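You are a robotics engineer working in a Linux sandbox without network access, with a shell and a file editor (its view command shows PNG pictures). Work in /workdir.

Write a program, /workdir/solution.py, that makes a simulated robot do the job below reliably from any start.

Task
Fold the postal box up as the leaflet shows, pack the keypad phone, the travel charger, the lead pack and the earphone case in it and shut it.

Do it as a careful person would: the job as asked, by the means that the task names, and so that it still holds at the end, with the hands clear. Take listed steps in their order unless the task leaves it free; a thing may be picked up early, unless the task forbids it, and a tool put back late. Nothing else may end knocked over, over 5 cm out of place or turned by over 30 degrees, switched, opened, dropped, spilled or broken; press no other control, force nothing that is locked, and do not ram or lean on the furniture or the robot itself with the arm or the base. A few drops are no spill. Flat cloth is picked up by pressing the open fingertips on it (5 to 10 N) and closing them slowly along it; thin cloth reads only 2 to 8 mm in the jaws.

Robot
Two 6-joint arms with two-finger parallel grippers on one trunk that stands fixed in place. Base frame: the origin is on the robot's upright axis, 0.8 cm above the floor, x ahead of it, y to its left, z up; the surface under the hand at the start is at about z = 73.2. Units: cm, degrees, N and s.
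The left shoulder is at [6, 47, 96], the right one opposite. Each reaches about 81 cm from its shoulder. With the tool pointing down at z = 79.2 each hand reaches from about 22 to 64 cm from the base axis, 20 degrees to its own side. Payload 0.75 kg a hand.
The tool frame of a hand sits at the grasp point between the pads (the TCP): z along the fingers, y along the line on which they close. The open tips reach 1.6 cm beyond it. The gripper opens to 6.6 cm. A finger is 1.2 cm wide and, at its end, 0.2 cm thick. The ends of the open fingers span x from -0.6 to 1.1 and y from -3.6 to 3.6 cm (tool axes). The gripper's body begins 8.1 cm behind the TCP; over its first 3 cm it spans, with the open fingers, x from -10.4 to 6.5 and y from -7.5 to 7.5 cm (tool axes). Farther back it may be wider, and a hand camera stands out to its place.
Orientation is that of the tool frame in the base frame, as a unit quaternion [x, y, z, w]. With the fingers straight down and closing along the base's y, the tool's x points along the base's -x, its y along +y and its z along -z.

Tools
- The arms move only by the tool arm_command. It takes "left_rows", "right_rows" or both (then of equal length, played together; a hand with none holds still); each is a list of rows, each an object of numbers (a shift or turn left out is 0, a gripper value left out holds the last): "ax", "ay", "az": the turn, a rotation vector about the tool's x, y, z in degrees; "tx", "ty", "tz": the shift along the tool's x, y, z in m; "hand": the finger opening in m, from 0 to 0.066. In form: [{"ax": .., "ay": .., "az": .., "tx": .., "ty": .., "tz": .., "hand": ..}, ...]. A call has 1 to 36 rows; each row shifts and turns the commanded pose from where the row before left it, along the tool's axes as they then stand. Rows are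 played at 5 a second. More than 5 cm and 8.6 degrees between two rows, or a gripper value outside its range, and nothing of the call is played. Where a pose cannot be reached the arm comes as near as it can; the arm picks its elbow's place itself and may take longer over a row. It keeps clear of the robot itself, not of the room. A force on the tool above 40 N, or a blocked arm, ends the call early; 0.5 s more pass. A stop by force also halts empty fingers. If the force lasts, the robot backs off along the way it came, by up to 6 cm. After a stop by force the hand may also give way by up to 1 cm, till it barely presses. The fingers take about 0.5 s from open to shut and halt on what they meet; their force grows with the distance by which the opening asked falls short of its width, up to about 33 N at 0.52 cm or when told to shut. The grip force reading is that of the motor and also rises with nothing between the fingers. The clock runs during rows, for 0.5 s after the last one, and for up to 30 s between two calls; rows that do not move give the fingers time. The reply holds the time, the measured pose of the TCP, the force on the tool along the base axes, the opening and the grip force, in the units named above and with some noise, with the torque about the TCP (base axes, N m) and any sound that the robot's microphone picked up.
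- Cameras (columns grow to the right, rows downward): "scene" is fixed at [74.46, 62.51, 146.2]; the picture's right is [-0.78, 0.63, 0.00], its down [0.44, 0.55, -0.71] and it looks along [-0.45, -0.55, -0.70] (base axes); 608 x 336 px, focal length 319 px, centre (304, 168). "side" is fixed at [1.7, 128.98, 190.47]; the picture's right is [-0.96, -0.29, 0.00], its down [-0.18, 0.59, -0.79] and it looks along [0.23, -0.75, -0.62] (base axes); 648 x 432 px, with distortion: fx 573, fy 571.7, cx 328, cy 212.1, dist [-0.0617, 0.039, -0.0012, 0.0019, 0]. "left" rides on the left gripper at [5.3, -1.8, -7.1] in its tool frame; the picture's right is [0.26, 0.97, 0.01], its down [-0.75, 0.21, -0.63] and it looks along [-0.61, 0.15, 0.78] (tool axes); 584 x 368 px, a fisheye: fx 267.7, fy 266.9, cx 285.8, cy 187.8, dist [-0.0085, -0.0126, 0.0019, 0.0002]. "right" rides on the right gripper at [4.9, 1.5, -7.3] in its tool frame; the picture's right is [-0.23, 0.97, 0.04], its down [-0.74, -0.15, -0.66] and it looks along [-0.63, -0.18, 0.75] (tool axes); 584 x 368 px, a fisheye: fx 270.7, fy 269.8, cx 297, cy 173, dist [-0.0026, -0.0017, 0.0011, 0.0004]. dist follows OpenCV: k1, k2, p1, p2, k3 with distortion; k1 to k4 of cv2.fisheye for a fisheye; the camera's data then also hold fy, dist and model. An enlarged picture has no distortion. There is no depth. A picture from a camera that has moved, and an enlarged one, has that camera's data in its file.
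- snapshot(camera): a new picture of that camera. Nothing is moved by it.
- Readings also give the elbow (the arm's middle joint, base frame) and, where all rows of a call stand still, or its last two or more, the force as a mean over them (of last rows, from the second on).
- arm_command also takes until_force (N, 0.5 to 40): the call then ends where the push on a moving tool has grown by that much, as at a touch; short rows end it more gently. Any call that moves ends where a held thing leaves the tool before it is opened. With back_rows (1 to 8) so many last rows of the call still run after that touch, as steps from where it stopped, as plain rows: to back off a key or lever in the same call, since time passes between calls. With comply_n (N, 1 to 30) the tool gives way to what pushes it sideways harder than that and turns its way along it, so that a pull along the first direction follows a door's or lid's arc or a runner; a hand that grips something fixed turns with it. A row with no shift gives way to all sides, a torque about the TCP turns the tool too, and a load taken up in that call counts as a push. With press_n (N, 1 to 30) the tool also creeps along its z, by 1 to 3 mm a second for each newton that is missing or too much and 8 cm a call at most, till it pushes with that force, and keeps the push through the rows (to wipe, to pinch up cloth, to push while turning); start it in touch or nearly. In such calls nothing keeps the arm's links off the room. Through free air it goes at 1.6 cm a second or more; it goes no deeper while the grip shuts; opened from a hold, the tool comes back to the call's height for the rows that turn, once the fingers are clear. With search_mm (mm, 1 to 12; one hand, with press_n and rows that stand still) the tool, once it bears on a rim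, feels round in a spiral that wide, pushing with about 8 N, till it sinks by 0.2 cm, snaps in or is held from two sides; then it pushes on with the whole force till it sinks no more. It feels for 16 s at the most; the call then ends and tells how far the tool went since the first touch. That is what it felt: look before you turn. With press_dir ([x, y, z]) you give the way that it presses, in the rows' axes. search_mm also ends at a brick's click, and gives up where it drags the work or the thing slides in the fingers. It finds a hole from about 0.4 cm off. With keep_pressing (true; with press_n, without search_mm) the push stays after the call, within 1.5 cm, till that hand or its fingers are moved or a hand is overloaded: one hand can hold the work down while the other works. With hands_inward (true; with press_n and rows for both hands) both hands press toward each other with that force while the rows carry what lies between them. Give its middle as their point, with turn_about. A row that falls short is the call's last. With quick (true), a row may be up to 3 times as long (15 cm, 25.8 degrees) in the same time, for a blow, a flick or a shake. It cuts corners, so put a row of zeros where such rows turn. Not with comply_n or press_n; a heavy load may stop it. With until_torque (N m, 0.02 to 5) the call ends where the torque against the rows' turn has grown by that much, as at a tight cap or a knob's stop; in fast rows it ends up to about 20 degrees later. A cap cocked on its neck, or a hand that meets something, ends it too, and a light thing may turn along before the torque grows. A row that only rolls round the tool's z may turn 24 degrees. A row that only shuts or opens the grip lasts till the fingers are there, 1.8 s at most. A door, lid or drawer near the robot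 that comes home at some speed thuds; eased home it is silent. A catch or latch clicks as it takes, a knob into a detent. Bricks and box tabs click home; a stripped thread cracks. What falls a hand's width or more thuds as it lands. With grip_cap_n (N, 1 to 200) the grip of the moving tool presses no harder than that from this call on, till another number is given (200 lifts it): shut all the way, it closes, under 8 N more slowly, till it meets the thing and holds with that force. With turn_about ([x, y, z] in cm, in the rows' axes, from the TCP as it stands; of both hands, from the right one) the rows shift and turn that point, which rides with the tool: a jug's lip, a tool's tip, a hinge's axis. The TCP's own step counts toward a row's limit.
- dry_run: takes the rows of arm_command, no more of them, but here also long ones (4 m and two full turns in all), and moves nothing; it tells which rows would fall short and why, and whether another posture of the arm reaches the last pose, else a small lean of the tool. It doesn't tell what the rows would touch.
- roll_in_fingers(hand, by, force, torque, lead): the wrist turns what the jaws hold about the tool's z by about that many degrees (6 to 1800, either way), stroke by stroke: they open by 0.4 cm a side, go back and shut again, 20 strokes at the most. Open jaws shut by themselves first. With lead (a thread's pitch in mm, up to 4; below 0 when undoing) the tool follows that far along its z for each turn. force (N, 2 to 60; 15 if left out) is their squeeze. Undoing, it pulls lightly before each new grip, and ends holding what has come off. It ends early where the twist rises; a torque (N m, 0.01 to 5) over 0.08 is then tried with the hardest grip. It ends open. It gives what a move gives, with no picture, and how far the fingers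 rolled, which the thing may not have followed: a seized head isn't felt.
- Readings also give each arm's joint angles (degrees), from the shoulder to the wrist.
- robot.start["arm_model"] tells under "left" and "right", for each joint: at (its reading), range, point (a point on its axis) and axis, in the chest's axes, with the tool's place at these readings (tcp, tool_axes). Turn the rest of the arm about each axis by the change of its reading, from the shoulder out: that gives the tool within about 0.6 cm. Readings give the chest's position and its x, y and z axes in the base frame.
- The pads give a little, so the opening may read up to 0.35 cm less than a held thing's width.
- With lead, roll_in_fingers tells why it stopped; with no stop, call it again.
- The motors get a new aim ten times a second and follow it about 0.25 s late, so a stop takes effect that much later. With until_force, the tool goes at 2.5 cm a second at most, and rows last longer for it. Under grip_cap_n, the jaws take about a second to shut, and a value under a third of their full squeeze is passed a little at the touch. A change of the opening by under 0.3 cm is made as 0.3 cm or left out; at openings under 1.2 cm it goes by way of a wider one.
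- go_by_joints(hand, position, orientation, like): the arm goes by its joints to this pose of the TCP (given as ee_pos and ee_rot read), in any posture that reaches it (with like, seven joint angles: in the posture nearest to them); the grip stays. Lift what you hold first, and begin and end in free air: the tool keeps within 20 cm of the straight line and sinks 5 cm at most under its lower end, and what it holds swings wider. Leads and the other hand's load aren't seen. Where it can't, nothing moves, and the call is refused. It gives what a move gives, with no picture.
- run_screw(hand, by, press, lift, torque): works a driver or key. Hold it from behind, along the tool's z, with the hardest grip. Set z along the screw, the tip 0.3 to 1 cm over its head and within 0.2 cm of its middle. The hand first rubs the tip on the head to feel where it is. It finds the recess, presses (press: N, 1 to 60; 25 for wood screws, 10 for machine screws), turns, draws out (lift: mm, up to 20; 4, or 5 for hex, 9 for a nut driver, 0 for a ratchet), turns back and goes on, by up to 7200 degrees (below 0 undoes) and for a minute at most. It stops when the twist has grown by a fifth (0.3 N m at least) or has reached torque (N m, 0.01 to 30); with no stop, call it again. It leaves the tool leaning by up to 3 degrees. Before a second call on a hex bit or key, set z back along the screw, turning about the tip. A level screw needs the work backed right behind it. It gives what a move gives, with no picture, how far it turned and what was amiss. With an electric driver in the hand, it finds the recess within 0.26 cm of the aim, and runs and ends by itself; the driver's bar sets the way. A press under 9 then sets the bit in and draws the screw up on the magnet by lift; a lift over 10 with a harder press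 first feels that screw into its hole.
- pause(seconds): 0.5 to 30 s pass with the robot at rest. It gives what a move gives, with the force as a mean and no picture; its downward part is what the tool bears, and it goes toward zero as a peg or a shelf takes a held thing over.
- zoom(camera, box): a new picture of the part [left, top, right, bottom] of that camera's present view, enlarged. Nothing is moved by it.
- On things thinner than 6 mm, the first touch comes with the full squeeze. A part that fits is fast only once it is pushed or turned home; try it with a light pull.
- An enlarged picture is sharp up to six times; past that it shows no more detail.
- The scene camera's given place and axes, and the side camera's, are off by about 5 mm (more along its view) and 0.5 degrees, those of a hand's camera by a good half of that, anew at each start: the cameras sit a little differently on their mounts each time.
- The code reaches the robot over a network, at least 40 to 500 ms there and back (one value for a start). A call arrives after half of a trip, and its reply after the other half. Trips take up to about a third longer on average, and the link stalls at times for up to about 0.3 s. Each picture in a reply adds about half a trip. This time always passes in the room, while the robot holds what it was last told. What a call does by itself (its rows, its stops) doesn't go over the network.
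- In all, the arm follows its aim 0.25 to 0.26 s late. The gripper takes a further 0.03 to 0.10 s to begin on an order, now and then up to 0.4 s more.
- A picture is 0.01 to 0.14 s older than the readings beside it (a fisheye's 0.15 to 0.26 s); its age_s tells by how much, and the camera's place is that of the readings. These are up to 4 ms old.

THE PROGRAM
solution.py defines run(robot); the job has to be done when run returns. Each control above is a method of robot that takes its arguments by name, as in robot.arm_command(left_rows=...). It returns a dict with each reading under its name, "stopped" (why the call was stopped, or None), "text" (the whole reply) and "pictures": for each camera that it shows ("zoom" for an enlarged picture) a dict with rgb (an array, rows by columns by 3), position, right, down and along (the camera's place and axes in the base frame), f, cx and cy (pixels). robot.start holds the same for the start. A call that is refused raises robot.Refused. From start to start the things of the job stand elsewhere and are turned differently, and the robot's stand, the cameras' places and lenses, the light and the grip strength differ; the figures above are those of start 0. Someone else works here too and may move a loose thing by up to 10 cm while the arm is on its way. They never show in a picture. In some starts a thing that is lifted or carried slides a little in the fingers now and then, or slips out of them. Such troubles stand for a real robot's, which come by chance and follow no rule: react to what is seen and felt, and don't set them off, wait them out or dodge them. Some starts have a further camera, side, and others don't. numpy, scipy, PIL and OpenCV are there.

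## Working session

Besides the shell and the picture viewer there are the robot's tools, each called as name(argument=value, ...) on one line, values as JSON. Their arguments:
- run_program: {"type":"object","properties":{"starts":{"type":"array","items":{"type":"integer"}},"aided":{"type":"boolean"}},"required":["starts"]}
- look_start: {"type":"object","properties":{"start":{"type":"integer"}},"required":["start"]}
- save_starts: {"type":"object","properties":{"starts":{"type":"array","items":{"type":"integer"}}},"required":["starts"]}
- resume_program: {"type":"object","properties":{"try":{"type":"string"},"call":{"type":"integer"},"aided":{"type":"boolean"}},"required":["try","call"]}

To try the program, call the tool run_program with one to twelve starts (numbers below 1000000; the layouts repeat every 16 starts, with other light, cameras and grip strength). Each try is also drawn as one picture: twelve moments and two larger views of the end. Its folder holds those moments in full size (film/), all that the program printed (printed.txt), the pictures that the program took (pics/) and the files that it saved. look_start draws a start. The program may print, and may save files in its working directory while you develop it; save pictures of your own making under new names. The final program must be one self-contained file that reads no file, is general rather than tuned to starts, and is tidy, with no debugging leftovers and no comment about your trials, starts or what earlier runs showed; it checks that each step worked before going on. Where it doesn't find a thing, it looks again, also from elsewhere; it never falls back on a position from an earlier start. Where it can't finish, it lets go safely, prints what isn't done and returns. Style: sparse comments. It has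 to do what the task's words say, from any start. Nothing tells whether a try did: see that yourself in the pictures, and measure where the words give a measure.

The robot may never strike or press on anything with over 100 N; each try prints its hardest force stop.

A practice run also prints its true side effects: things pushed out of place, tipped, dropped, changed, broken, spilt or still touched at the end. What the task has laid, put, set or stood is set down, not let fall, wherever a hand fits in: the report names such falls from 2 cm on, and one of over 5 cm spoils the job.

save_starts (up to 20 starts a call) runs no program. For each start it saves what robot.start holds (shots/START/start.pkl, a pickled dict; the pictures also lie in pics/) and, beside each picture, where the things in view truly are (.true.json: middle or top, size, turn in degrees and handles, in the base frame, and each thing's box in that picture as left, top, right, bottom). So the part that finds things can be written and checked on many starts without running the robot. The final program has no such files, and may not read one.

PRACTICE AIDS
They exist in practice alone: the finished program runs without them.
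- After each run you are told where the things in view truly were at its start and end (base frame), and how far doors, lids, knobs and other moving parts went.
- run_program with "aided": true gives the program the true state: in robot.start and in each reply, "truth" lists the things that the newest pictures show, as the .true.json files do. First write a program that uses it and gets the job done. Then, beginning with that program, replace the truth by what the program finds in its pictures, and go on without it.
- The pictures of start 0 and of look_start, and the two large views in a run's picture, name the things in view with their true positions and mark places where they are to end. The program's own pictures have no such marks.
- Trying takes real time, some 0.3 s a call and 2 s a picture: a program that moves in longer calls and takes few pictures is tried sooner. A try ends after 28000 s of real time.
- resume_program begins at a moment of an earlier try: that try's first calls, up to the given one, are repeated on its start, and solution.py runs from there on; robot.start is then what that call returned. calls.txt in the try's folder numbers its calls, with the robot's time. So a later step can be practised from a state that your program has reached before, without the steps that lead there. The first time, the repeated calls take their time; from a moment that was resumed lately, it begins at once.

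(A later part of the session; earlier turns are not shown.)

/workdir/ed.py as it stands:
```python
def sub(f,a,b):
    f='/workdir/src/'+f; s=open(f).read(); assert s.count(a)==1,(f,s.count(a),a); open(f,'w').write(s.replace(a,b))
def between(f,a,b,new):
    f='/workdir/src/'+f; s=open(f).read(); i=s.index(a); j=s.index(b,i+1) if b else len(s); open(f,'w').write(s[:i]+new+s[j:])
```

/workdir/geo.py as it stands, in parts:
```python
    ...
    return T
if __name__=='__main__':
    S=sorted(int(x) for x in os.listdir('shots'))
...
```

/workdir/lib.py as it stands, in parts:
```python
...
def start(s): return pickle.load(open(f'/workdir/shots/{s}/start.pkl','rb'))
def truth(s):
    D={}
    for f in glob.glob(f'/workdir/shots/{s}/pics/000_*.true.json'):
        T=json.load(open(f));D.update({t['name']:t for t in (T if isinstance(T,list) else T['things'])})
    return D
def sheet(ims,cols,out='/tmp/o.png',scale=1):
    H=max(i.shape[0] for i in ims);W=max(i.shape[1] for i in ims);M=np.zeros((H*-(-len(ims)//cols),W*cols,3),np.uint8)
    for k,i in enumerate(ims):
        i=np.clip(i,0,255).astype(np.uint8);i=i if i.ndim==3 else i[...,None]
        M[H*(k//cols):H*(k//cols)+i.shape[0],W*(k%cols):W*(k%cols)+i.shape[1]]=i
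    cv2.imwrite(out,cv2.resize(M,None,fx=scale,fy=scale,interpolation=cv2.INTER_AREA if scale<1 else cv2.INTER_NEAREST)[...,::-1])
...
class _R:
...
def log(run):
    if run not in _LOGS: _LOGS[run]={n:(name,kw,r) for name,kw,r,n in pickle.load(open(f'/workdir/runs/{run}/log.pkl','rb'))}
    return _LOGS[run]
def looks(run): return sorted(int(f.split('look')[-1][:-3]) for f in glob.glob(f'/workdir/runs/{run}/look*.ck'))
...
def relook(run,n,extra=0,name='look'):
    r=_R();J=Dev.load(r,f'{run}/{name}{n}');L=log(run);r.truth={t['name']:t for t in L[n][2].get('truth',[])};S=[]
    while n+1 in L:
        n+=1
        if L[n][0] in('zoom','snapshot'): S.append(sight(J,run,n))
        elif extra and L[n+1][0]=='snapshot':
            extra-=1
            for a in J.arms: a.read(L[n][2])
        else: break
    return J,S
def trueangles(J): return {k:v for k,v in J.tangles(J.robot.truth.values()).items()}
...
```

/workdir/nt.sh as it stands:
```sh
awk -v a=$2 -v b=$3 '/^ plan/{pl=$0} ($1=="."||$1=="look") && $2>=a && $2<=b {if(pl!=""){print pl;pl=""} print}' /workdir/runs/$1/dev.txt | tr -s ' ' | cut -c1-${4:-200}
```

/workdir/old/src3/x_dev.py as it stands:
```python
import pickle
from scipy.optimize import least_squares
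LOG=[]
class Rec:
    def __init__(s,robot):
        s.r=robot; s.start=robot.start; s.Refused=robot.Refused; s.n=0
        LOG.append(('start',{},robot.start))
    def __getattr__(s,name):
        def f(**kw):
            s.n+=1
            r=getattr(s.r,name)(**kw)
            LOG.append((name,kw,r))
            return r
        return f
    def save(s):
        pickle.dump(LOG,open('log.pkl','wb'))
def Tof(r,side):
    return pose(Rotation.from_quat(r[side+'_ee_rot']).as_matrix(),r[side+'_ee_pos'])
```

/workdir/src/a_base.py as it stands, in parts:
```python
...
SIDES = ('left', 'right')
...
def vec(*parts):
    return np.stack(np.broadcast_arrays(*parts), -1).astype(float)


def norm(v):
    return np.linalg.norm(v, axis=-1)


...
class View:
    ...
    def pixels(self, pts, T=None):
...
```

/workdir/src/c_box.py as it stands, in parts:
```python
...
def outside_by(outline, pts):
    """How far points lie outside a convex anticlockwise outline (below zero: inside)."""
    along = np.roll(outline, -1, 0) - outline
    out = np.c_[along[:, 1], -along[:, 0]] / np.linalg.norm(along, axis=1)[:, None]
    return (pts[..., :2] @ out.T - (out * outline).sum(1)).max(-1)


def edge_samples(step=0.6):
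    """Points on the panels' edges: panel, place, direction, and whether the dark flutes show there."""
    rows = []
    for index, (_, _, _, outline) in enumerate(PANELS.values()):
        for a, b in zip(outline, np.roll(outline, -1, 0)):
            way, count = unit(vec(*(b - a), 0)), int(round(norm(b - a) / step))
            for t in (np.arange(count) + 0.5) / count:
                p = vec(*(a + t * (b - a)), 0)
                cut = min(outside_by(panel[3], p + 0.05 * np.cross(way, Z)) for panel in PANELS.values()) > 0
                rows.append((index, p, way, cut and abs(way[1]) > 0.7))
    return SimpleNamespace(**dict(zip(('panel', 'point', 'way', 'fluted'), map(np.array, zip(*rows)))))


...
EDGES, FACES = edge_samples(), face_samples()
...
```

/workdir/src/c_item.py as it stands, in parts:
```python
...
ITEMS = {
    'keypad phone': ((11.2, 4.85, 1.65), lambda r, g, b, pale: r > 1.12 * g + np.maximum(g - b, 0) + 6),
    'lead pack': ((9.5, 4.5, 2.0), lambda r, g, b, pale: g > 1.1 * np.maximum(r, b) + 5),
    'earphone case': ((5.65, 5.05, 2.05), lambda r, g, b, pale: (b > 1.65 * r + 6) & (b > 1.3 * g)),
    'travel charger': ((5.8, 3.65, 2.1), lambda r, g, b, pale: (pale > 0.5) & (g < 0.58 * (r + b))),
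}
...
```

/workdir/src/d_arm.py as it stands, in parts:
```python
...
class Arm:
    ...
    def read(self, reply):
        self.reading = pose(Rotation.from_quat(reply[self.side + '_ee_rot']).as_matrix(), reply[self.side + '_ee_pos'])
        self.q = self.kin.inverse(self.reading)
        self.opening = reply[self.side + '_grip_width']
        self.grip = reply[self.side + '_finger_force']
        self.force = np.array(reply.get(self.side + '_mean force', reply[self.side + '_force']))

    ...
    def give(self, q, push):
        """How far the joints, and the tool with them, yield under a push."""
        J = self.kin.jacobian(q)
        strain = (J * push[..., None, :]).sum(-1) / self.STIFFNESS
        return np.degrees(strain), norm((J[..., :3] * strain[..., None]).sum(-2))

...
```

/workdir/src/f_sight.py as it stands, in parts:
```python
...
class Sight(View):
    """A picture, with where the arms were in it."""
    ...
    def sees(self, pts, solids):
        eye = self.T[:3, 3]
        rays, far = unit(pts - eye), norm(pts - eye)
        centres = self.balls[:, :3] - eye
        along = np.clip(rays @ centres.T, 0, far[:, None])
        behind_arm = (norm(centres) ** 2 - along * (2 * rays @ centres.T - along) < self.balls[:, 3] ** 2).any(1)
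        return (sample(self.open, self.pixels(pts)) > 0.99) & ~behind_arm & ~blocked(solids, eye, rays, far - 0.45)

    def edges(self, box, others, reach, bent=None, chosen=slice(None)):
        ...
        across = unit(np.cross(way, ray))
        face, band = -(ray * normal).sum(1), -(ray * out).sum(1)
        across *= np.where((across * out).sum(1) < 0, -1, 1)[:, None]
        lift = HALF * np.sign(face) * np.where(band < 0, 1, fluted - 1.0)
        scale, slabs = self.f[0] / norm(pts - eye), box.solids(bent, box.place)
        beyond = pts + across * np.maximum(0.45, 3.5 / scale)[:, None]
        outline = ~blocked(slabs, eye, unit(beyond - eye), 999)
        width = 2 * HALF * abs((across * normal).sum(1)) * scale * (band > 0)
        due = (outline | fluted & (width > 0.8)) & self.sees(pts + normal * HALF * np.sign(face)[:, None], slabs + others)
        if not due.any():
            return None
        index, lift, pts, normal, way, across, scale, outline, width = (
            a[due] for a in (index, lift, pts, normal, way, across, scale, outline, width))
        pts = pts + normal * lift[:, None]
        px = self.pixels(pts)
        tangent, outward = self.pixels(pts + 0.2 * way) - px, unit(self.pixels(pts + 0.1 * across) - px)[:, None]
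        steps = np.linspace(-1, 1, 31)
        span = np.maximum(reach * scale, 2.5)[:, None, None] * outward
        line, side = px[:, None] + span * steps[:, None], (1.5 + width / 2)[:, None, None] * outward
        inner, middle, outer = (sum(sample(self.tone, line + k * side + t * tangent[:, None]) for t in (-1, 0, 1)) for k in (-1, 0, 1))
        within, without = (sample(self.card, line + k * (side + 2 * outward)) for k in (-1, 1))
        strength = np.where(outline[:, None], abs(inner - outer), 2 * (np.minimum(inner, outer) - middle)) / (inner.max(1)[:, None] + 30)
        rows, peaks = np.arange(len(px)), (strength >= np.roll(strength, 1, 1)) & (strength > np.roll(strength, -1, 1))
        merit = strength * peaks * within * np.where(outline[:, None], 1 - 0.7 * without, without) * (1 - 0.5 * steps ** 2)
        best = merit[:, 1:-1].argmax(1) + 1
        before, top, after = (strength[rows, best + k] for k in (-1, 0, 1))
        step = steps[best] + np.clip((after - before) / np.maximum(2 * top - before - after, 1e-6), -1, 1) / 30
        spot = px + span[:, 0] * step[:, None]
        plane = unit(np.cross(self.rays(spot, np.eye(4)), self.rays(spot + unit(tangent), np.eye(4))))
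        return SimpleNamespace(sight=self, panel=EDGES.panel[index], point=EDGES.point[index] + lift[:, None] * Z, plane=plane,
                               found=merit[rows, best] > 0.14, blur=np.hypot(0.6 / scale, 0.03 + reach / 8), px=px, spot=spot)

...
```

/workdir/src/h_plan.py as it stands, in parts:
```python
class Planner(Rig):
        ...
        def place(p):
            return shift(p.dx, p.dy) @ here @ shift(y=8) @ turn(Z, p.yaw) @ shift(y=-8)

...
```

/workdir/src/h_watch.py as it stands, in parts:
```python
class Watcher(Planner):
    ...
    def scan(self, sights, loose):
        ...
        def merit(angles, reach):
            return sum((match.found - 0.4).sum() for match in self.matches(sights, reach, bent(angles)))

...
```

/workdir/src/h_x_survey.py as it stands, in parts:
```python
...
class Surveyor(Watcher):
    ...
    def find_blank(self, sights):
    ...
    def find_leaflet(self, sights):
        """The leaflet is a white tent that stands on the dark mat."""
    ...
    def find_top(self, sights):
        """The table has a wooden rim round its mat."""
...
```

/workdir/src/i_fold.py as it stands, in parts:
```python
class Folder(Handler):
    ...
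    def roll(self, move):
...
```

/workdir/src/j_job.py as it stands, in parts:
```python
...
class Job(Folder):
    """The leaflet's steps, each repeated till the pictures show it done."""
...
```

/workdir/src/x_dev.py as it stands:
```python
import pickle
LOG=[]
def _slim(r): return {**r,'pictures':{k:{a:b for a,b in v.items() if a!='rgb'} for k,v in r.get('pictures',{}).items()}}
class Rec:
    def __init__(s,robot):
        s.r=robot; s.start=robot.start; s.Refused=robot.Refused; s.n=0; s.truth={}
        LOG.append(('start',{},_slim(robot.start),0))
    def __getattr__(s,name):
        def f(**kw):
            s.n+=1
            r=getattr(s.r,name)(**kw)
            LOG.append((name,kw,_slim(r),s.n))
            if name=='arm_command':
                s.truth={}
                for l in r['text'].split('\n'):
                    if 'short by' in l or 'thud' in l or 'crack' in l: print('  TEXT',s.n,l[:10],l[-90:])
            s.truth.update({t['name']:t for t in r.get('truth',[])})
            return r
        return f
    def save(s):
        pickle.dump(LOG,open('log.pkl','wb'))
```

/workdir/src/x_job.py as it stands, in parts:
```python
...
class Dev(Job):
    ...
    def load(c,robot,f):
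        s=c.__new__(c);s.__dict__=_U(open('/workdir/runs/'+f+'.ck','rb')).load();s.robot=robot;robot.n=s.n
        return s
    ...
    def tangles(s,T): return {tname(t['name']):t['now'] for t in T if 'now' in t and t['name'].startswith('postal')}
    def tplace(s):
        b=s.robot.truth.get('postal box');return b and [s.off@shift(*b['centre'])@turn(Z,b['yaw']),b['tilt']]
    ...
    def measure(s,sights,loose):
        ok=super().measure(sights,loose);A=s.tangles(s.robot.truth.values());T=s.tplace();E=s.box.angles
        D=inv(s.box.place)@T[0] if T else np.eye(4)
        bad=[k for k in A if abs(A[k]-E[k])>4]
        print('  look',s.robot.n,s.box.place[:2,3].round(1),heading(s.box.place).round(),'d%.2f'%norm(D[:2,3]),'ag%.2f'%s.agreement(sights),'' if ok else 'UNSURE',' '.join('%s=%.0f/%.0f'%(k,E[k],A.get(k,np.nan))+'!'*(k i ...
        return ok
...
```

```bash
cd /workdir; python - <<'E'
exec(open('/workdir/lib.py').read())
L=log('073_start22')
for n in (1263,1306): print(L[n][2]['text'][:1500]); print(L[n][2]['right_elbow'], [ (k,len(v)) for k,v in L[n][1].items()])
print(L[0][2]['arm_model']['right']['range'])
for r in ('073_start22','073_start28','073_start24','073_start19'):
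    print(r,[sorted(round(x[2][s+'_joint angles'][0]) for x in log(r).values() if s+'_joint angles' in x[2])[:8] for s in SIDES])
ims=[cv2.imread(f'/workdir/runs/073_start22/pics/000_{k}.png')[...,::-1] for k in ('scene','side')]
sheet(ims,2)
E
```

```text
clock: 1969.6
left_ee_pos: [50.09, 6.96, 89.52]
left_ee_rot: [-0.408, 0.885, -0.13, -0.183]
left_force: [-13.6, 9.2, -2.6]
left_moment: [-0.15, -0.09, -0.04]
left_grip_width: 6.56
left_finger_force: 0.1
left_joint angles: [33.8, 56.6, 0.0, 33.6, 25.9, 88.1, 82.8]
left_elbow: [29.49, 31.2, 107.59]
right_ee_pos: [44.57, -46.89, 91.8]
right_ee_rot: [0.203, 0.915, 0.252, -0.24]
right_force: [3.5, -1.6, -1.2]
right_moment: [0.02, -0.01, 0.11]
right_grip_width: 6.6
right_finger_force: 0.0
right_joint angles: [-13.7, 28.2, 0.0, 86.8, 27.7, 95.5, 6.3]
right_elbow: [24.89, -51.59, 119.6]
right joints allow a turn about the tool's z of: [160.0, -180.0]
the right forearm leant on something, up to 18 N
chest position: [0.01, 0.01, 96.01]
chest axes: [[1.0, 0.0, 0.0], [0.0, 1.0, 0.0], [0.0, 0.0, 1.0]]
stops so far: 5, the hardest at 40 N
stopped in row 18 (right hand): the arm was blocked; the commanded pose is now the measured one
[24.89, -51.59, 119.6] [('right_rows', 19)]
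clock: 2040.2
left_ee_pos: [28.8, 17.45, 84.82]
left_ee_rot: [0.067, 0.933, -0.007, -0.354]
left_force: [-6.5, 5.0, 0.8]
left_moment: [-0.19, -0.08, 0.0]
left_grip_width: 6.56
left_finger_force: 0.0
left_joint angles: [40.0, 35.8, 0.0, 88.9, 23.5, 90.5, 24.4]
left_elbow: [23.1, 32.59, 116.8]
right_ee_pos: [42.95, -51.01, 97.44]
right_ee_rot: [-0.542, 0.785, 0.284, -0.092]
right_force: [1.5, 1.0, -0.8]
right_moment: [0.02, -0.05, -0.13]
right_grip_width: 6.6
right_finger_force: 0.0
right_joint angles: [-13.3, 24.9, 0.0, 78.2, 14.2, 108.6, -81.9]
right_elbow: [23.58, -51.2, 120.69]
right joints allow a turn about the tool's z of: [250.0, -90.0]
the right wrist leant on something, up to 27 N
chest position: [0.01, -0.0, 96.01]
chest axes: [[1.0, -0.0001, 0.0], [0.0001, 1.0, 0.0], [0.0, 0.0, 1.0]]
stops so far: 6, the hardest at 40 N
stopped in row 25 (right hand): the arm was blocked; the commanded pose is now the measured one
[23.58, -51.2, 120.69] [('right_rows', 29)]
[[-175.0, 175.0], [-104.0, 70.0], [0.0, 0.0], [2.0, 178.0], [-175.0, 175.0], [-105.0, 126.0], [-175.0, 175.0]]
073_start22 [[-1, -1, -1, -1, -1, -1, -1, -1], [-14, -13, -9, -9, -4, -1, -1, -1]]
073_start28 [[-21, -21, -21, -21, -21, 5, 5, 5], [-38, -1, 3, 4, 4, 4, 4, 5]]
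073_start24 [[20, 20, 22, 22, 22, 22, 22, 22], [-33, -33, -21, -21, -21, -21, -21, -21]]
073_start19 [[-2, -2, 4, 5, 5, 5, 5, 5], [3, 3, 3, 3, 3, 3, 3, 3]]
```

View /tmp/o.png

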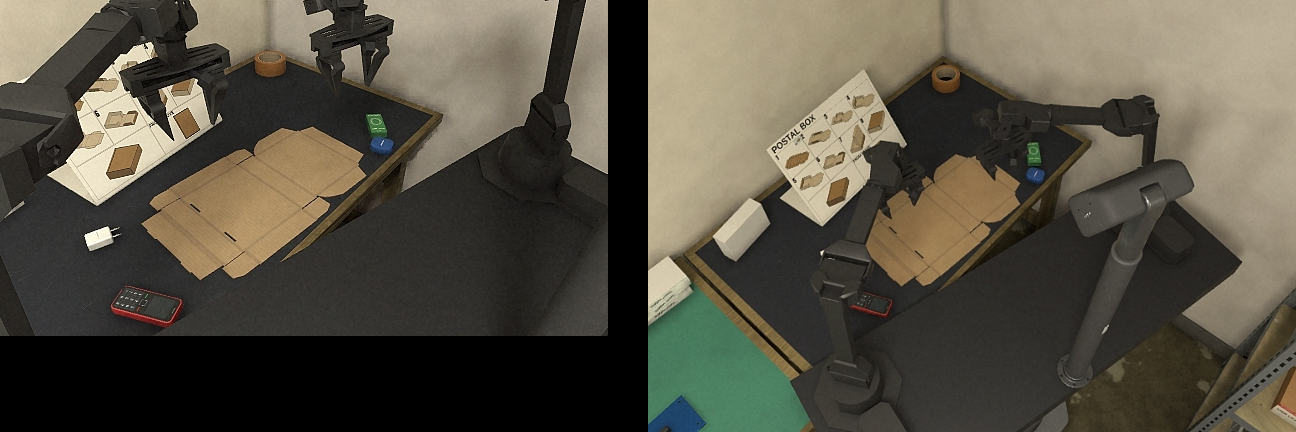

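```bash
cd /workdir; cat > /tmp/a.py <<'E'
exec(open('/workdir/lib.py').read())
ims=[]
for st in range(16):
    r=_R();r.start=start(st);J=Job(r)
    S=[Sight(r.start['pictures'][c.side],c,J.arms) for c in J.stands+J.arms]
    J.find_blank(S);J.find_leaflet(S);J.find_top(S)
    T=truth(st);it=np.array([T[k]['centre'] for k in ITEMS if k in T])
    print(st,len(J.stands),J.top.round().tolist(),(-outside_by(J.top,it)).round())
    s=S[len(J.stands)-1];im=s.rgb.copy()
    P=np.vstack([np.linspace(a,b,30) for a,b in zip(J.top,np.roll(J.top,-1,0))])
    for p in s.pixels(vec(*P.T,J.table)): cv2.circle(im,tuple(np.int32(np.clip(p,-9,999))),3,(255,0,0),-1)
    ims.append(cv2.resize(im,(420,270),interpolation=cv2.INTER_AREA))
sheet(ims,4)
E
python /tmp/a.py
```

```text
0 2 [[23.0, -62.0], [92.0, -63.0], [94.0, 56.0], [24.0, 57.0]] [26. 24. 16.  9.]
1 2 [[36.0, -72.0], [105.0, -58.0], [80.0, 59.0], [12.0, 45.0]] [22. 12. 29. 22.]
2 2 [[28.0, -66.0], [97.0, -54.0], [75.0, 64.0], [7.0, 51.0]] [16. 31. 18. 14.]
3 2 [[41.0, -62.0], [109.0, -46.0], [81.0, 70.0], [13.0, 54.0]] [21. 24. 18. 27.]
4 2 [[20.0, -71.0], [88.0, -66.0], [79.0, 53.0], [11.0, 48.0]] [14. 31. 28. 23.]
5 2 [[33.0, -71.0], [103.0, -64.0], [91.0, 55.0], [21.0, 47.0]] [13. 21. 29.  7.]
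6 2 [[39.0, -62.0], [107.0, -44.0], [77.0, 71.0], [9.0, 53.0]] [14. 12.  6. 30.]
7 2 [[13.0, -68.0], [81.0, -81.0], [104.0, 36.0], [35.0, 49.0]] [ 8. 15. 31. 33.]
8 2 [[22.0, -65.0], [92.0, -74.0], [107.0, 44.0], [38.0, 53.0]] [10.  7. 23. 19.]
9 2 [[31.0, -63.0], [99.0, -50.0], [76.0, 67.0], [7.0, 53.0]] [11. 17. 29. 22.]
10 2 [[36.0, -65.0], [105.0, -52.0], [81.0, 66.0], [12.0, 52.0]] [14. 10. 17. 23.]
11 2 [[16.0, -64.0], [86.0, -70.0], [96.0, 49.0], [26.0, 55.0]] [13. 17. 27. 34.]
12 2 [[31.0, -67.0], [101.0, -61.0], [91.0, 58.0], [22.0, 52.0]] [20. 31. 30. 18.]
13 2 [[13.0, -69.0], [83.0, -77.0], [97.0, 42.0], [27.0, 51.0]] [ 8. 20. 20. 34.]
14 2 [[21.0, -64.0], [90.0, -70.0], [100.0, 50.0], [31.0, 55.0]] [15. 20. 29.  9.]
15 2 [[34.0, -69.0], [103.0, -60.0], [89.0, 58.0], [20.0, 50.0]] [20. 10. 17. 26.]
```

View /tmp/o.png

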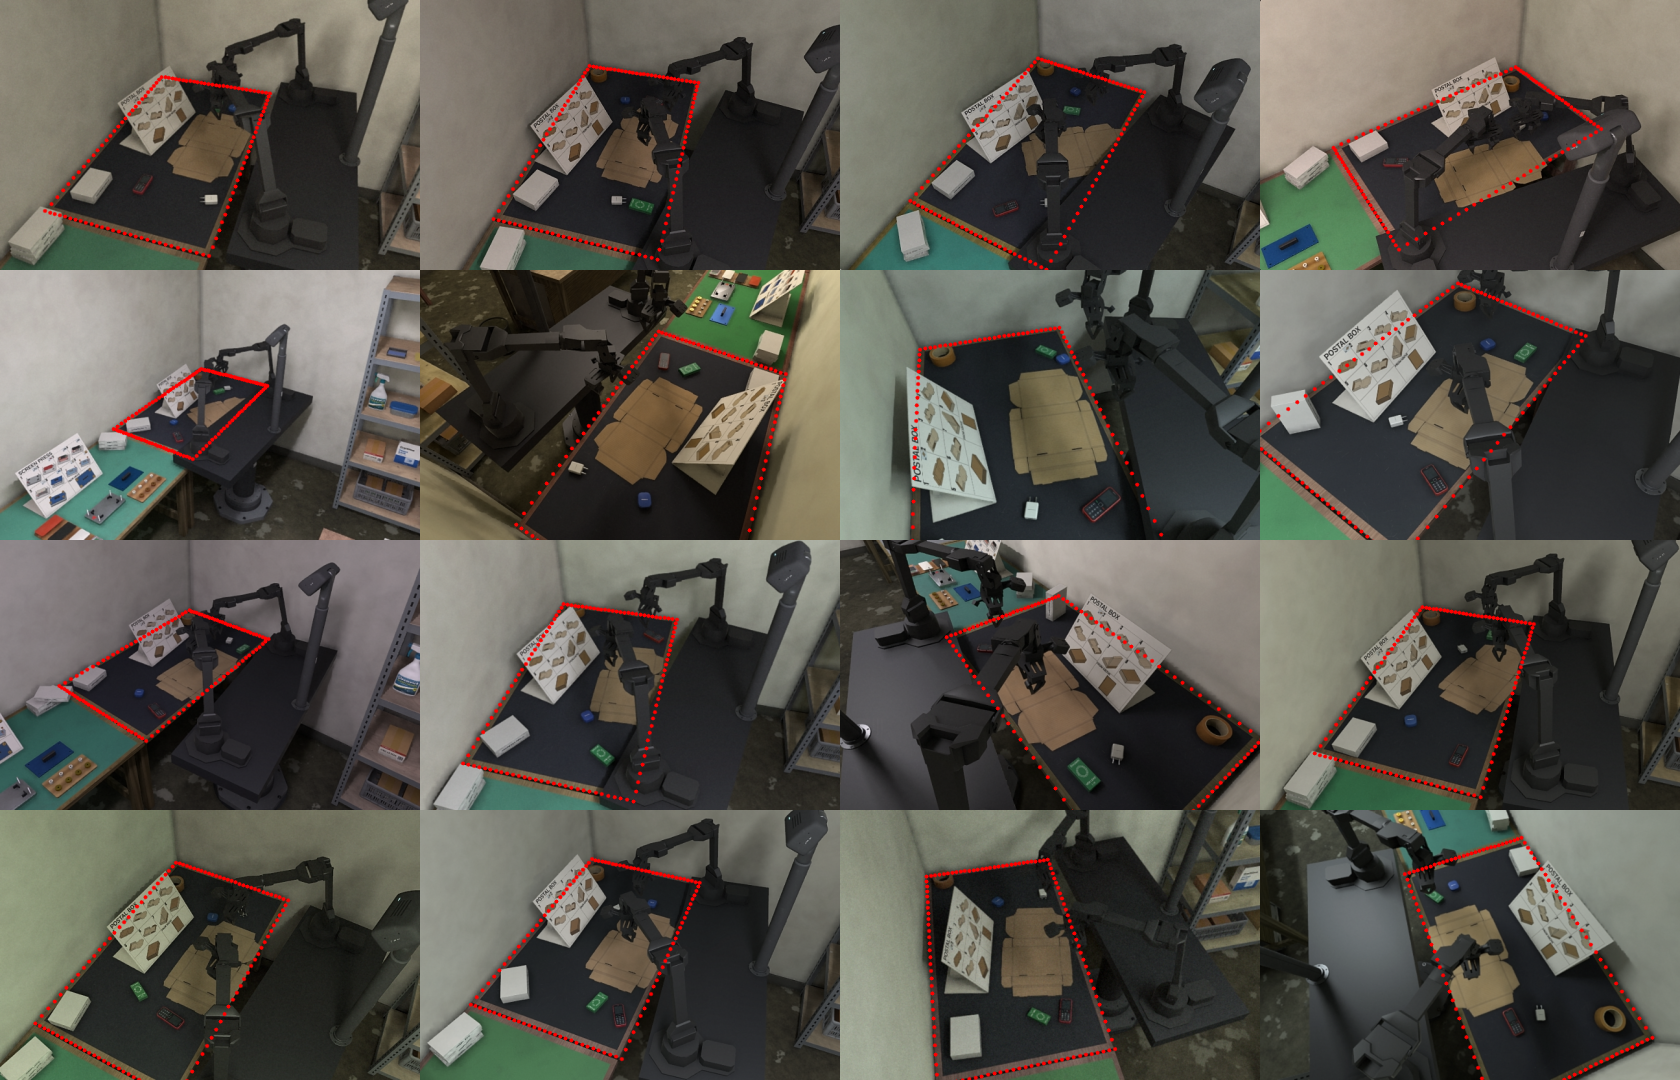

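```bash
cd /workdir; cat > ev.py <<'E'
# python ev.py RUN... : replays the looks that have loose creases, with true beliefs for the rest
import os;os.environ['OMP_NUM_THREADS']=os.environ['OPENBLAS_NUM_THREADS']='1'
exec(open('/workdir/lib.py').read());cv2.setNumThreads(1)
from multiprocessing import Pool
KEY=os.environ.get('KEY','');NOSIDE=int(os.environ.get('NOSIDE',0))
def alltrue(run,n):
    A={};L=log(run)
    while n+1 in L and L[n+1][0] in('zoom','snapshot'): n+=1
    for k in range(n+1): A.update(Dev.tangles(None,L[k][2].get('truth',[])))
    return A
def one(a):
    run,n=a;r=_R();J=Dev.load(r,f'{run}/look{n}')
    if not J.loose or KEY not in J.loose[0].names[0]: return
    J,S=relook(run,n);A=alltrue(run,n);names=[k for g in J.loose for k in g.names];T=J.tplace()
    if not T or T[1]>3 or abs(T[0][2,3]-J.box.place[2,3])>1 or any(k not in trueangles(J) for k in names[:1]): return
    g=np.random.default_rng(n)
    for k,v in A.items():
        if k not in names: J.box.angles[k]=v+g.normal(0,2) if abs(v)>2 else 0
    if NOSIDE: S=[s for s in S if s.camera.side!='side']
    t=time.process_time();ok=Job.measure(J,S,J.loose)
    return run,n,ok,[(g.names[0],J.box.angles[g.names[0]],A.get(g.names[0],0)) for g in J.loose],time.process_time()-t,[(k,J.box.angles[k]-A[k]) for k in A if k not in names and abs(A[k])>2]
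if __name__=='__main__':
    R=[r for r in Pool(2).map(one,[(run,n) for run in sys.argv[1:] for n in looks(run)],4) if r]
    by={}
    for run,n,ok,E,t,O in R:
        by.setdefault(E[0][0].strip('+-').replace('front e','e').replace('back e','e'),[]).append((abs(E[0][1]-E[0][2]),ok))
        if max(abs(e-a)/(3.5 if 'ear' not in k else 7) for k,e,a in E)>1 or not ok: print(run[4:],n,'' if ok else 'UNSURE',' '.join('%s=%.0f/%.0f'%e for e in E))
    for k,v in by.items(): v=np.array(v);print(k,len(v),'med %.1f p90 %.1f max %.1f unsure %d'%(np.median(v[:,0]),np.percentile(v[:,0],90),v[:,0].max(),(v[:,1]==0).sum()))
    O={}
    for r in R:
        for k,e in r[5]: O.setdefault(k.strip('+-'),[]).append(e)
    print(' '.join('%s %.1f+-%.1f'%(k,np.mean(v),np.std(v)) for k,v in O.items()),'cpu %.1f'%np.mean([r[4] for r in R]))
E
time python ev.py 073_start{19,22,24,28}
```

```text
start19 368 UNSURE front ear-=124/82
start19 426 UNSURE front ear+=86/86
start19 499 UNSURE back ear-=80/80
start19 641  front=37/39 rim=9/3
start19 732  front=46/46 rim=8/3
start22 269 UNSURE front ear-=86/86
start22 562  side+=92/88
start22 647  front=11/11 inner=10/1
start22 672  front=90/89 inner=108/96
start22 815 UNSURE wing+=123/93
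start24 312 UNSURE front ear+=52/85
start24 449 UNSURE front ear+=39/88
start24 481 UNSURE front ear+=43/91
start24 513 UNSURE front ear+=39/93
start24 544 UNSURE front ear+=37/95
start28 132  side+=13/9 front ear+=-1/0
start28 308 UNSURE back ear+=99/85
start28 386 UNSURE front ear+=85/85
start28 521 UNSURE side-=103/83
start28 681  front=13/12 inner=6/1
start28 698  front=47/48 inner=12/7
start28 732  front=90/90 inner=-12/108
start28 858  wing-=2/6
start28 871  wing-=14/18
start28 1177  back=-4/49 lid=94/0
side 37 med 0.7 p90 1.7 max 19.7 unsure 1
ear 20 med 1.0 p90 49.8 max 58.1 unsure 11
front 17 med 0.4 p90 1.4 max 2.5 unsure 0
wing 15 med 0.5 p90 4.0 max 29.9 unsure 1
flap 9 med 0.5 p90 0.9 max 1.1 unsure 0
back 6 med 1.3 p90 27.4 max 53.1 unsure 0
front ear -0.7+-2.8 side -0.9+-0.9 back ear 0.1+-1.9 rim -1.0+-2.4 inner 1.1+-2.2 front -0.1+-2.4 wing -1.1+-0.7 flap 0.7+-1.5 cpu 1.9
real	1m53.398s
user	3m37.108s
sys	0m0.772s
```

```bash
cd /workdir; python - <<'E'
from ed import *
sub('c_box.py','''"""Points on the panels' edges: panel, place, direction, and whether the dark flutes show there."""''','''"""Points on the panels' edges: panel, place, direction, whether it is cut there and shows its dark flutes."""''')
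sub('c_box.py',"rows.append((index, p, way, cut and abs(way[1]) > 0.7))","rows.append((index, p, way, cut, cut and abs(way[1]) > 0.7))")
sub('c_box.py',"('panel', 'point', 'way', 'fluted')","('panel', 'point', 'way', 'cut', 'fluted')")
sub('f_sight.py',"""        due = (outline | fluted & (width > 0.8)) & self.sees(""","""        raised = EDGES.cut[index] & (pts[:, 2] > box.place[2, 3] + 1.2)
        due = (outline | raised | fluted & (width > 0.8)) & self.sees(""")
sub('f_sight.py',"2 * (np.minimum(inner, outer) - middle))","1.3 * (abs(inner - middle) + abs(outer - middle)))")
sub('f_sight.py',"found=merit[rows, best] > 0.14,","found=merit[rows, best] > 0.14, due=np.where(outline, 0.5, 0.3),")
sub('h_watch.py',"(match.found - 0.4).sum()","(match.found - match.due).sum()")
E
time python ev.py 073_start{19,22,24,28}
```

```text
start19 641  front=37/39 rim=7/3
start19 732  front=46/46 rim=9/3
start22 647  front=11/11 inner=6/1
start22 672  front=89/89 inner=108/96
start28 132  side+=12/9 front ear+=-1/0
start28 308  back ear+=77/85
start28 732  front=90/90 inner=68/108
start28 858  wing-=2/6
start28 871  wing-=14/18
start28 1055  back=3/-0 lid=-4/0
start28 1177 UNSURE back=90/49 lid=57/0
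side 37 med 0.5 p90 1.5 max 3.6 unsure 0
ear 20 med 0.6 p90 2.0 max 8.5 unsure 0
front 17 med 0.4 p90 1.1 max 2.0 unsure 0
wing 15 med 0.5 p90 2.9 max 4.0 unsure 0
flap 9 med 0.4 p90 1.1 max 1.6 unsure 0
back 6 med 2.5 p90 22.5 max 41.7 unsure 1
front ear -0.4+-3.0 side -0.8+-0.9 back ear 0.4+-1.5 rim -0.8+-2.7 inner 1.1+-2.1 front 0.4+-2.1 wing -0.8+-1.1 flap 0.0+-2.1 cpu 2.0
real	1m56.386s
user	3m44.798s
sys	0m0.540s
```

```bash
cd /workdir; grep -n 'CK.*Hem\|CK.*Roll' runs/073_start2[28]/dev.txt | cut -c1-90; bash nt.sh 073_start22 595 680 150; bash nt.sh 073_start24 126 150 130
```

```text
runs/073_start22/dev.txt:160:CK 566 Hem front 160 t=909
runs/073_start22/dev.txt:187:CK 625 Roll front 89 t=999
runs/073_start28/dev.txt:173:CK 613 Hem front 160 t=962
runs/073_start28/dev.txt:195:CK 661 Roll front 89 t=1034
runs/073_start28/dev.txt:213:CK 702 Roll front 89 t=1090
 plan along=0.3 pitch=23.7 lean=-30.1 last_lean=2.0 spin=0.0 hx=1.1 hy=3.0 hturn=-0.7 hlean=-2.1 hpitch=19.9 fault=0.0 score=0.1 left
 . 599 e [-0.2 0.1 -0.1] w 6.6 m0.0 box [-0. 0. -0.] 0 0 
 . 600 front 7/5 rim 7/6 inner 6/6 e [-0.2 0. -0.3] w 6.6 m0.0 box [-0. 0. -0.] 0 0 
 . 601 front 11/9 rim 21/18 inner 12/14 e [-0.2 -0.1 -0.2] w 6.6 m0.7 box [-0. 0. -0.] 0 0 
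 . 602 front 9/-0 rim 37/11 inner 13/-1 e [0.3 0.8 0. ] w 6.56 m1.0 box [-0. 0. -0.] 0 0 
 . 603 e [-0. -0.2 -0.2] w 6.56 m0.0 box [ 0.1 -0. -0. ] 0 0 
 look 607 [38.4 7.2] -149.0 d0.05 ag0.85 front=-0/-0 rim=10/11
 . 610 front 5/4 rim 10/14 inner 5/1 e [ 0. -0.1 -0.3] w 6.6 m0.0 box [ 0. -0. -0.] -1 0 
 . 611 front 11/9 rim 17/22 inner 11/6 e [-0. -0.2 -0.3] w 6.6 m0.9 box [ 0. -0. -0.] -1 0 
 . 612 front 9/7 rim 38/35 inner 13/13 e [-0. -0.4 -0.2] w 6.6 m1.8 box [ 0. -0. -0.] -1 0 
 . 613 front 9/6 rim 59/65 inner 13/13 e [0.1 0.4 0. ] w 6.6 m2.9 box [ 0.1 0. -0. ] -1 0 
 . 614 front 8/5 rim 80/82 inner 12/12 e [ 0.2 0.1 -0.2] w 5.76 m2.0 box [ 0.1 0. -0. ] -1 0 
 . 615 front 8/1 rim 101/104 inner 11/11 e [ 0.2 0.1 -0.3] w 3.96 m1.9 box [ 0.1 0. -0. ] -1 0 
 . 616 front 8/-0 rim 122/121 inner 10/10 e [ 0.2 -0.1 -0.3] w 3.04 m1.3 box [ 0.1 0. -0. ] -1 0 
 . 617 front 8/-0 rim 144/141 inner 8/10 e [ 0.1 -0.1 -0.2] w 3.02 m0.6 box [ 0.1 0. -0. ] -1 0 
 . 618 front 0/1 rim 77/72 inner 0/1 e [-0.1 -0.1 -0.4] w 6.56 m0.0 box [ 0.1 0. -0. ] -1 0 
 look 625 [38.5 7.1] -149.0 d0.08 ag0.83 front=3/1 rim=71/72
 plan along=2.7 pitch=8.4 lean=-37.2 last_lean=-37.7 spin=0.0 hx=2.6 hy=1.4 hturn=65.3 hlean=-11.0 hpitch=38.4 fault=0.3 score=0.6 left
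 look 637 [38.4 7. ] -149.0 d0.12 ag0.87 
 . 642 e [0.1 0.3 0. ] w 6.6 m0.0 box [-0. -0. -0.] -1 0 
 . 643 front 10/16 e [-0. 0.4 0.2] w 6.6 m0.0 box [-0. -0. -0.] -1 0 
 . 644 front 23/28 e [0. 0.5 0.2] w 6.6 m-1.1 box [-0. -0. -0.] -1 0 
 . 645 front 31/26 e [ 0.3 -0.1 -0.2] w 6.6 m-2.3 box [-0. -0. -0.] -1 0 
 . 646 front 31/27 e [ 0.3 0. -0.2] w 6.6 m-1.6 box [-0. -0. -0.] -1 0 
 . 647 e [-0.1 -0. 0. ] w 6.56 m0.0 box [ 0. 0.1 -0. ] -1 0 
 look 651 [38.5 6.7] -149.0 d0.19 ag0.87 front=11/11 inner=9/1! rim=67/72!
 . 654 front 26/22 e [-0. -0.2 -0.3] w 6.6 m0.0 box [-0. -0.2 -0. ] 0 0 
 . 655 front 50/45 e [-0.1 -0.3 -0.3] w 6.6 m1.2 box [-0. -0.2 -0. ] 0 0 
 . 656 front 74/74 e [-0.1 0. 0.1] w 6.6 m2.7 box [-0. -0.2 -0. ] 0 0 
 . 657 front 89/91 e [-0.1 0.4 0.3] w 5.24 m2.7 box [-0.1 0.1 -0. ] -1 0 
 . 658 front 89/90 e [-0.1 0.4 0.2] w 4.48 m0.8 box [-0.1 0.1 -0. ] -1 0 
 . 659 front 90/86 rim 83/87 inner 2/3 e [-0.1 0.1 -0.1] w 3.82 m0.0 box [-0.1 0.1 -0. ] -1 0 
 . 660 front 90/86 rim 91/94 inner 21/15 e [-0.2 0. 0.2] w 3.52 m-0.5 box [-0.1 0.1 -0. ] -1 0 
 . 661 front 90/88 rim 92/98 inner 52/48 e [-0.2 0.1 -0.3] w 3.24 m0.3 box [-0.1 0.1 -0. ] -1 0 
 . 662 front 90/89 rim 92/98 inner 58/53 e [-0.1 0.2 -0.1] w 3.96 m-1.4 box [-0.1 0.1 -0. ] -1 0 
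 . 663 front 90/90 rim 80/69 inner 100/108 e [-0.1 0.4 0.1] w 1.76 m0.0 box [-0.1 0.1 -0. ] -1 0 
 . 666 front 90/90 rim 80/69 inner 100/111 e [-0.3 0.2 -0.1] w 1.54 m0.0 box [ 0. 0. -0.] 0 0 
 look 676 [38.6 6.6] -149.0 d0.22 ag0.83 front=89/89 inner=106/96! front ear-=82/90!
 plan along=-0.1 pitch=6.1 lean=-30.0 last_lean=-16.5 spin=180.0 hx=-3.4 hy=1.3 hturn=-78.7 hlean=6.5 hpitch=-25.6 fault=0.0 score
 look 126 [49.3 -5.4] 162.0 d0.02 ag0.89 side+=17/17 front ear+=0/0 back ear+=0/0
 . 131 side+ 27/21 e [ 0.4 0.1 -0.2] w 6.6 m0.0 box [ 0. -0. 0.] 0 0 
 . 132 side+ 47/39 e [ 0.6 0.1 -0.2] w 6.6 m0.6 box [ 0. -0. 0.] 0 0 
 . 133 side+ 66/67 e [0.1 0.1 0.3] w 6.6 m1.4 box [ 0. -0. 0.] 0 0 
 . 134 side+ 86/90 e [-0.3 0.1 0.5] w 6.6 m1.3 box [ 0. -0. 0.] 0 0 
 . 135 side+ 106/107 e [-0.3 -0. 0.5] w 5.15 m0.9 box [ 0. -0. 0.] 0 0 
 . 136 side+ 126/123 e [-0.4 -0. 0.7] w 3.38 m0.6 box [ 0. -0. 0.] 0 0 
 . 137 side+ 146/137 e [-0.4 -0.1 0.8] w 3.01 m0.7 box [ 0. -0. 0.] 0 0 
 . 138 side+ 166/146 e [-0.3 -0.1 1.3] w 3.04 m1.6 box [-0.1 -0. 0. ] 0 0 
 . 139 side+ 171/150 e [-0.4 -0.1 1.3] w 2.98 m5.1 box [-0.1 -0. 0. ] 0 0 
 . 140 side+ 171/159 e [-0.6 -0.1 0.8] w 2.91 m8.8 box [-0.1 -0. 0. ] 0 0 
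 . 141 side+ 171/160 e [-0.6 -0.1 0.7] w 2.91 m10.8 box [-0.1 -0. 0. ] 0 0 
 . 142 side+ 79/88 e [ 0.1 -0.1 -0.2] w 6.6 m0.0 box [-0.1 -0. 0. ] 0 0 
 look 149 [49.4 -5.4] 162.0 d0.01 ag0.88 side+=87/88 front ear+=-38/-36 back ear+=-35/-36
```

```bash
cd /workdir; cat > /tmp/a.py <<'E'
exec(open('/workdir/lib.py').read())
for run in ['073_start19','073_start22','073_start24','073_start28']:
    L=log(run);ls=looks(run);out=[];prev=None
    for n,m in zip(ls,ls[1:]):
        J=Dev.load(_R(),f'{run}/look{n}')
        for a in J.arms:
            if a.push[2]<-25:
                F=[norm(np.array(L[k][2][a.side+'_force'])) for k in range(n,m) if a.side+'_force' in L[k][2]]
                if not J.loose: out.append('%d:%.0f/%.0f(g%.1f)'%(n,F[0],max(F),a.give(a.aim,a.push)[1]))
    print(run,' '.join(out))
    print([(n,r['stopped'][11:90]) for n,(name,kw,r) in L.items() if r.get('stopped') and 'left the tool' not in r['stopped']])
E
python /tmp/a.py
```

```text
073_start19 78:26/26(g8.5) 178:28/30(g5.5) 270:36/37(g6.5) 354:24/25(g7.4) 386:32/33(g6.0) 412:24/25(g8.1) 484:32/33(g6.2) 512:29/29(g6.8) 538:27/30(g5.6) 564:28/31(g5.1) 622:28/31(g5.8) 653:27/30(g5.9) 683:30/32(g6.9) 713:37/38(g6.7)
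[]
073_start22 72:26/27(g7.1) 172:26/31(g7.0) 227:28/29(g4.7) 254:28/30(g5.6) 309:28/30(g7.4) 381:31/32(g5.8) 408:27/27(g9.7) 459:22/25(g7.8) 487:26/30(g7.4) 515:23/33(g6.9) 545:31/34(g4.8) 575:27/29(g7.4) 633:26/27(g9.2) 706:26/27(g7.4) 778:27/27(g7.7) 849:32/33(g6.7) 894:24/25(g8.2) 971:27/31(g7.8)
[(766, 'row 7 (right hand): the force on the tool passed its limit at 40 N (the reading'), (939, 'row 2 (left hand): the arm was blocked (hand on something outside); the command'), (1139, 'row 4 (left hand): the force on the tool passed its limit at 40 N (the readings'), (1148, 'row 3 (left hand): the force on the tool passed its limit at 40 N (the readings'), (1263, 'row 18 (right hand): the arm was blocked; the commanded pose is now the measure'), (1306, 'row 25 (right hand): the arm was blocked; the commanded pose is now the measure')]
073_start24 99:24/30(g8.6) 240:25/25(g8.9) 298:31/32(g3.8) 329:21/22(g9.0) 359:26/27(g8.9) 409:27/28(g6.3) 435:29/29(g6.2) 466:27/28(g6.8) 498:25/27(g6.4) 530:29/30(g6.1)
[]
073_start28 120:23/26(g7.7) 157:28/29(g8.7) 235:23/26(g7.3) 294:26/27(g5.6) 326:23/25(g7.2) 372:25/26(g7.3) 427:27/29(g6.1) 455:26/27(g7.3) 505:26/26(g7.2) 534:26/27(g7.0) 562:24/30(g7.2) 591:33/33(g6.5) 621:22/28(g7.2) 668:27/29(g9.3) 709:25/27(g7.5) 788:26/30(g8.1) 845:28/28(g8.5) 903:22/31(g9.9)
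[(696, 'row 6 (left hand): the force on the tool passed its limit at 40 N (the readings'), (730, 'row 2 (right hand): the force on the tool passed its limit at 40 N (the reading'), (1175, 'row 7 (left hand): the force on the tool passed its limit at 40 N (the readings')]
```

```bash
cd /workdir; bash nt.sh 073_start28 686 740 150; python - <<'E'
exec(open('/workdir/lib.py').read())
L=log('073_start28')
for n in [*range(691,698),*range(725,732)]: r=L[n][2];print(n,r['left_force'],r['right_force'],r['left_ee_pos'][2],r['right_ee_pos'][2],r['left_finger_force'],r['right_finger_force'])
L=log('073_start22')
for n in range(659,671): r=L[n][2];print(n,r['left_force'],r['right_force'],r['left_ee_pos'][2],r['left_grip_width'],r['left_finger_force'],'click' in r['text'],Dev.tangles(None,r.get('truth',[])).get('inner'))
E
```

```text
 plan along=0.5 pitch=12.2 lean=-32.2 last_lean=-37.2 spin=0.0 hx=2.4 hy=3.9 hturn=99.6 hlean=3.9 hpitch=33.6 fault=0.1 score=0.4 left
 . 689 front 27/22 e [ 0.1 -0.3 -0.2] w 6.6 m0.0 box [-0.1 -0. 0. ] -1 0 
 . 690 front 51/43 e [ 0. -0.5 -0.3] w 6.6 m0.9 box [-0.1 -0. 0. ] -1 0 
 . 691 front 75/74 e [-0. 0.1 0.2] w 6.6 m2.4 box [-0.1 -0. 0. ] -1 0 
 . 692 front 89/91 e [-0. 0.5 0.5] w 5.25 m1.9 box [-0.2 0.1 0. ] -1 0 
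 . 693 front 89/91 e [-0. 0.5 0.5] w 4.5 m0.2 box [-0.1 0.2 0. ] -1 0 
 . 694 front 90/82 rim 83/87 inner 2/2 e [-0. -0.1 0.1] w 3.7 m0.0 box [-0.2 0.3 0. ] -1 0 
 . 695 front 90/82 rim 91/93 inner 21/12 e [-0.1 -0.2 0.5] w 3.4 m0.3 box [-0.2 0.3 0. ] -1 0 
 look 702 [41.3 4.5] -158.0 d0.22 ag0.81 front=47/48 inner=14/7! rim=68/74!
 plan along=1.0 pitch=10.6 lean=-32.6 last_lean=-38.2 spin=0.0 hx=1.8 hy=2.8 hturn=78.9 hlean=8.4 hpitch=27.3 fault=0.1 score=0.3 left
 look 713 [41.2 4.5] -158.0 d0.17 ag0.86 inner=14/7! rim=68/74!
 . 718 front 61/58 e [ 0. -0.2 -0. ] w 6.6 m0.0 box [-0.1 -0.2 0. ] -1 0 
 . 719 front 84/84 e [0. 0.1 0.3] w 6.6 m0.4 box [-0.1 -0.2 0. ] -1 0 
 . 720 front 89/91 e [-0.1 0.4 0.4] w 4.5 m0.0 box [-0.2 0.1 0. ] -1 0 
 . 721 front 90/85 rim 83/79 inner 2/8 e [-0.1 0.1 0.1] w 3.7 m0.0 box [-0.2 0.1 0. ] -1 0 
 . 722 front 90/82 rim 91/90 inner 21/19 e [-0.1 -0.2 0.4] w 3.4 m0.5 box [-0.1 0.2 0. ] -1 0 
 . 723 front 90/88 rim 92/98 inner 52/45 e [-0.4 0.1 0.1] w 3.23 m1.9 box [-0.1 0.2 0. ] -1 0 
 . 724 front 90/89 rim 92/98 inner 58/54 e [-0.6 0.1 -0.1] w 3.98 m2.2 box [-0.1 0.2 0. ] -1 0 
 . 725 front 90/90 rim 80/70 inner 100/108 e [-0.6 0.4 0.2] w 1.8 m0.0 box [-0.1 0.2 0. ] -1 0 
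 . 728 front 90/90 rim 80/70 inner 100/109 e [-0.8 0.2 -0.2] w 1.95 m0.0 box [-0.1 0.1 0. ] -1 0 
 look 736 [41.2 4. ] -158.0 d0.19 ag0.79 front=90/90 inner=68/108! front ear-=78/90! front ear+=80/90!
691 [-7.4, 10.4, 2.2] [4.8, 6.0, 26.3] 80.65 75.28 1.0 25.4
692 [4.6, 1.2, -3.1] [10.1, 8.1, 28.4] 80.7 75.28 2.5 25.1
693 [3.2, 0.0, 0.2] [2.4, 5.4, 25.6] 80.52 75.28 0.6 25.1
694 [-6.9, 5.9, 5.4] [6.2, 11.2, 22.2] 79.7 75.29 0.2 25.2
695 [-9.4, 8.2, 16.2] [4.4, 11.6, 22.9] 79.57 75.28 0.0 24.6
696 [5.1, -5.3, 4.6] [-2.3, -3.2, 2.7] 79.79 75.37 0.0 25.1
697 [-0.5, 0.3, -5.5] [-3.1, -3.5, 2.3] 85.98 75.37 0.1 25.7
725 [11.5, -16.3, -4.8] [2.9, 6.2, 26.0] 76.05 75.43 9.8 24.7
726 [0.5, -5.8, 0.3] [2.9, 5.8, 25.7] 76.07 75.43 32.0 24.8
727 [3.9, -3.9, -2.1] [2.5, 6.0, 24.6] 76.11 75.43 0.0 25.2
728 [14.9, -18.4, -9.4] [2.7, 6.9, 25.1] 75.64 75.43 4.9 25.1
729 [12.4, -15.8, -3.0] [2.0, 6.5, 25.5] 75.71 75.41 32.1 25.7
730 [-3.1, 3.6, 0.9] [-1.7, -1.8, 0.8] 75.7 75.62 0.0 0.0
731 [-7.9, 6.8, 0.1] [-3.9, -3.5, 2.1] 81.8 75.61 0.1 0.0
659 [-5.3, 5.5, 3.1] [-3.0, 1.8, 24.8] 80.57 3.82 0.2 False 2.7
660 [-6.5, 7.1, 11.4] [-1.7, 2.7, 25.1] 80.3 3.52 0.1 False 15.1
661 [-5.0, 4.9, 5.2] [-2.5, 2.3, 24.6] 78.33 3.24 0.3 False 48.5
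662 [-6.8, 6.5, 7.0] [-1.7, 1.0, 25.0] 76.9 3.96 3.2 False 52.9
663 [9.6, -13.6, -3.2] [-3.3, 2.7, 25.5] 77.02 1.76 9.4 False 108.5
664 [4.4, -9.1, 0.4] [-2.5, 2.0, 23.8] 77.03 1.46 30.7 False 111.0
665 [-1.0, 0.8, -1.7] [-0.5, 3.8, 24.0] 77.04 2.54 0.1 False 108.7
666 [11.8, -14.0, -6.6] [0.5, 4.5, 24.5] 76.73 1.54 23.0 False 110.8
667 [3.6, -6.4, 0.7] [-1.1, 4.9, 23.1] 76.68 1.52 32.9 False 105.0
668 [5.2, -4.8, -2.9] [-1.2, 4.9, 23.8] 76.76 2.56 0.0 True 96.5
669 [-0.8, 1.1, -0.4] [-0.4, 4.7, 25.6] 76.92 3.74 0.2 False 96.5
670 [0.4, -0.4, -5.8] [-0.4, 4.5, 25.4] 82.89 3.76 0.0 False 96.5
```

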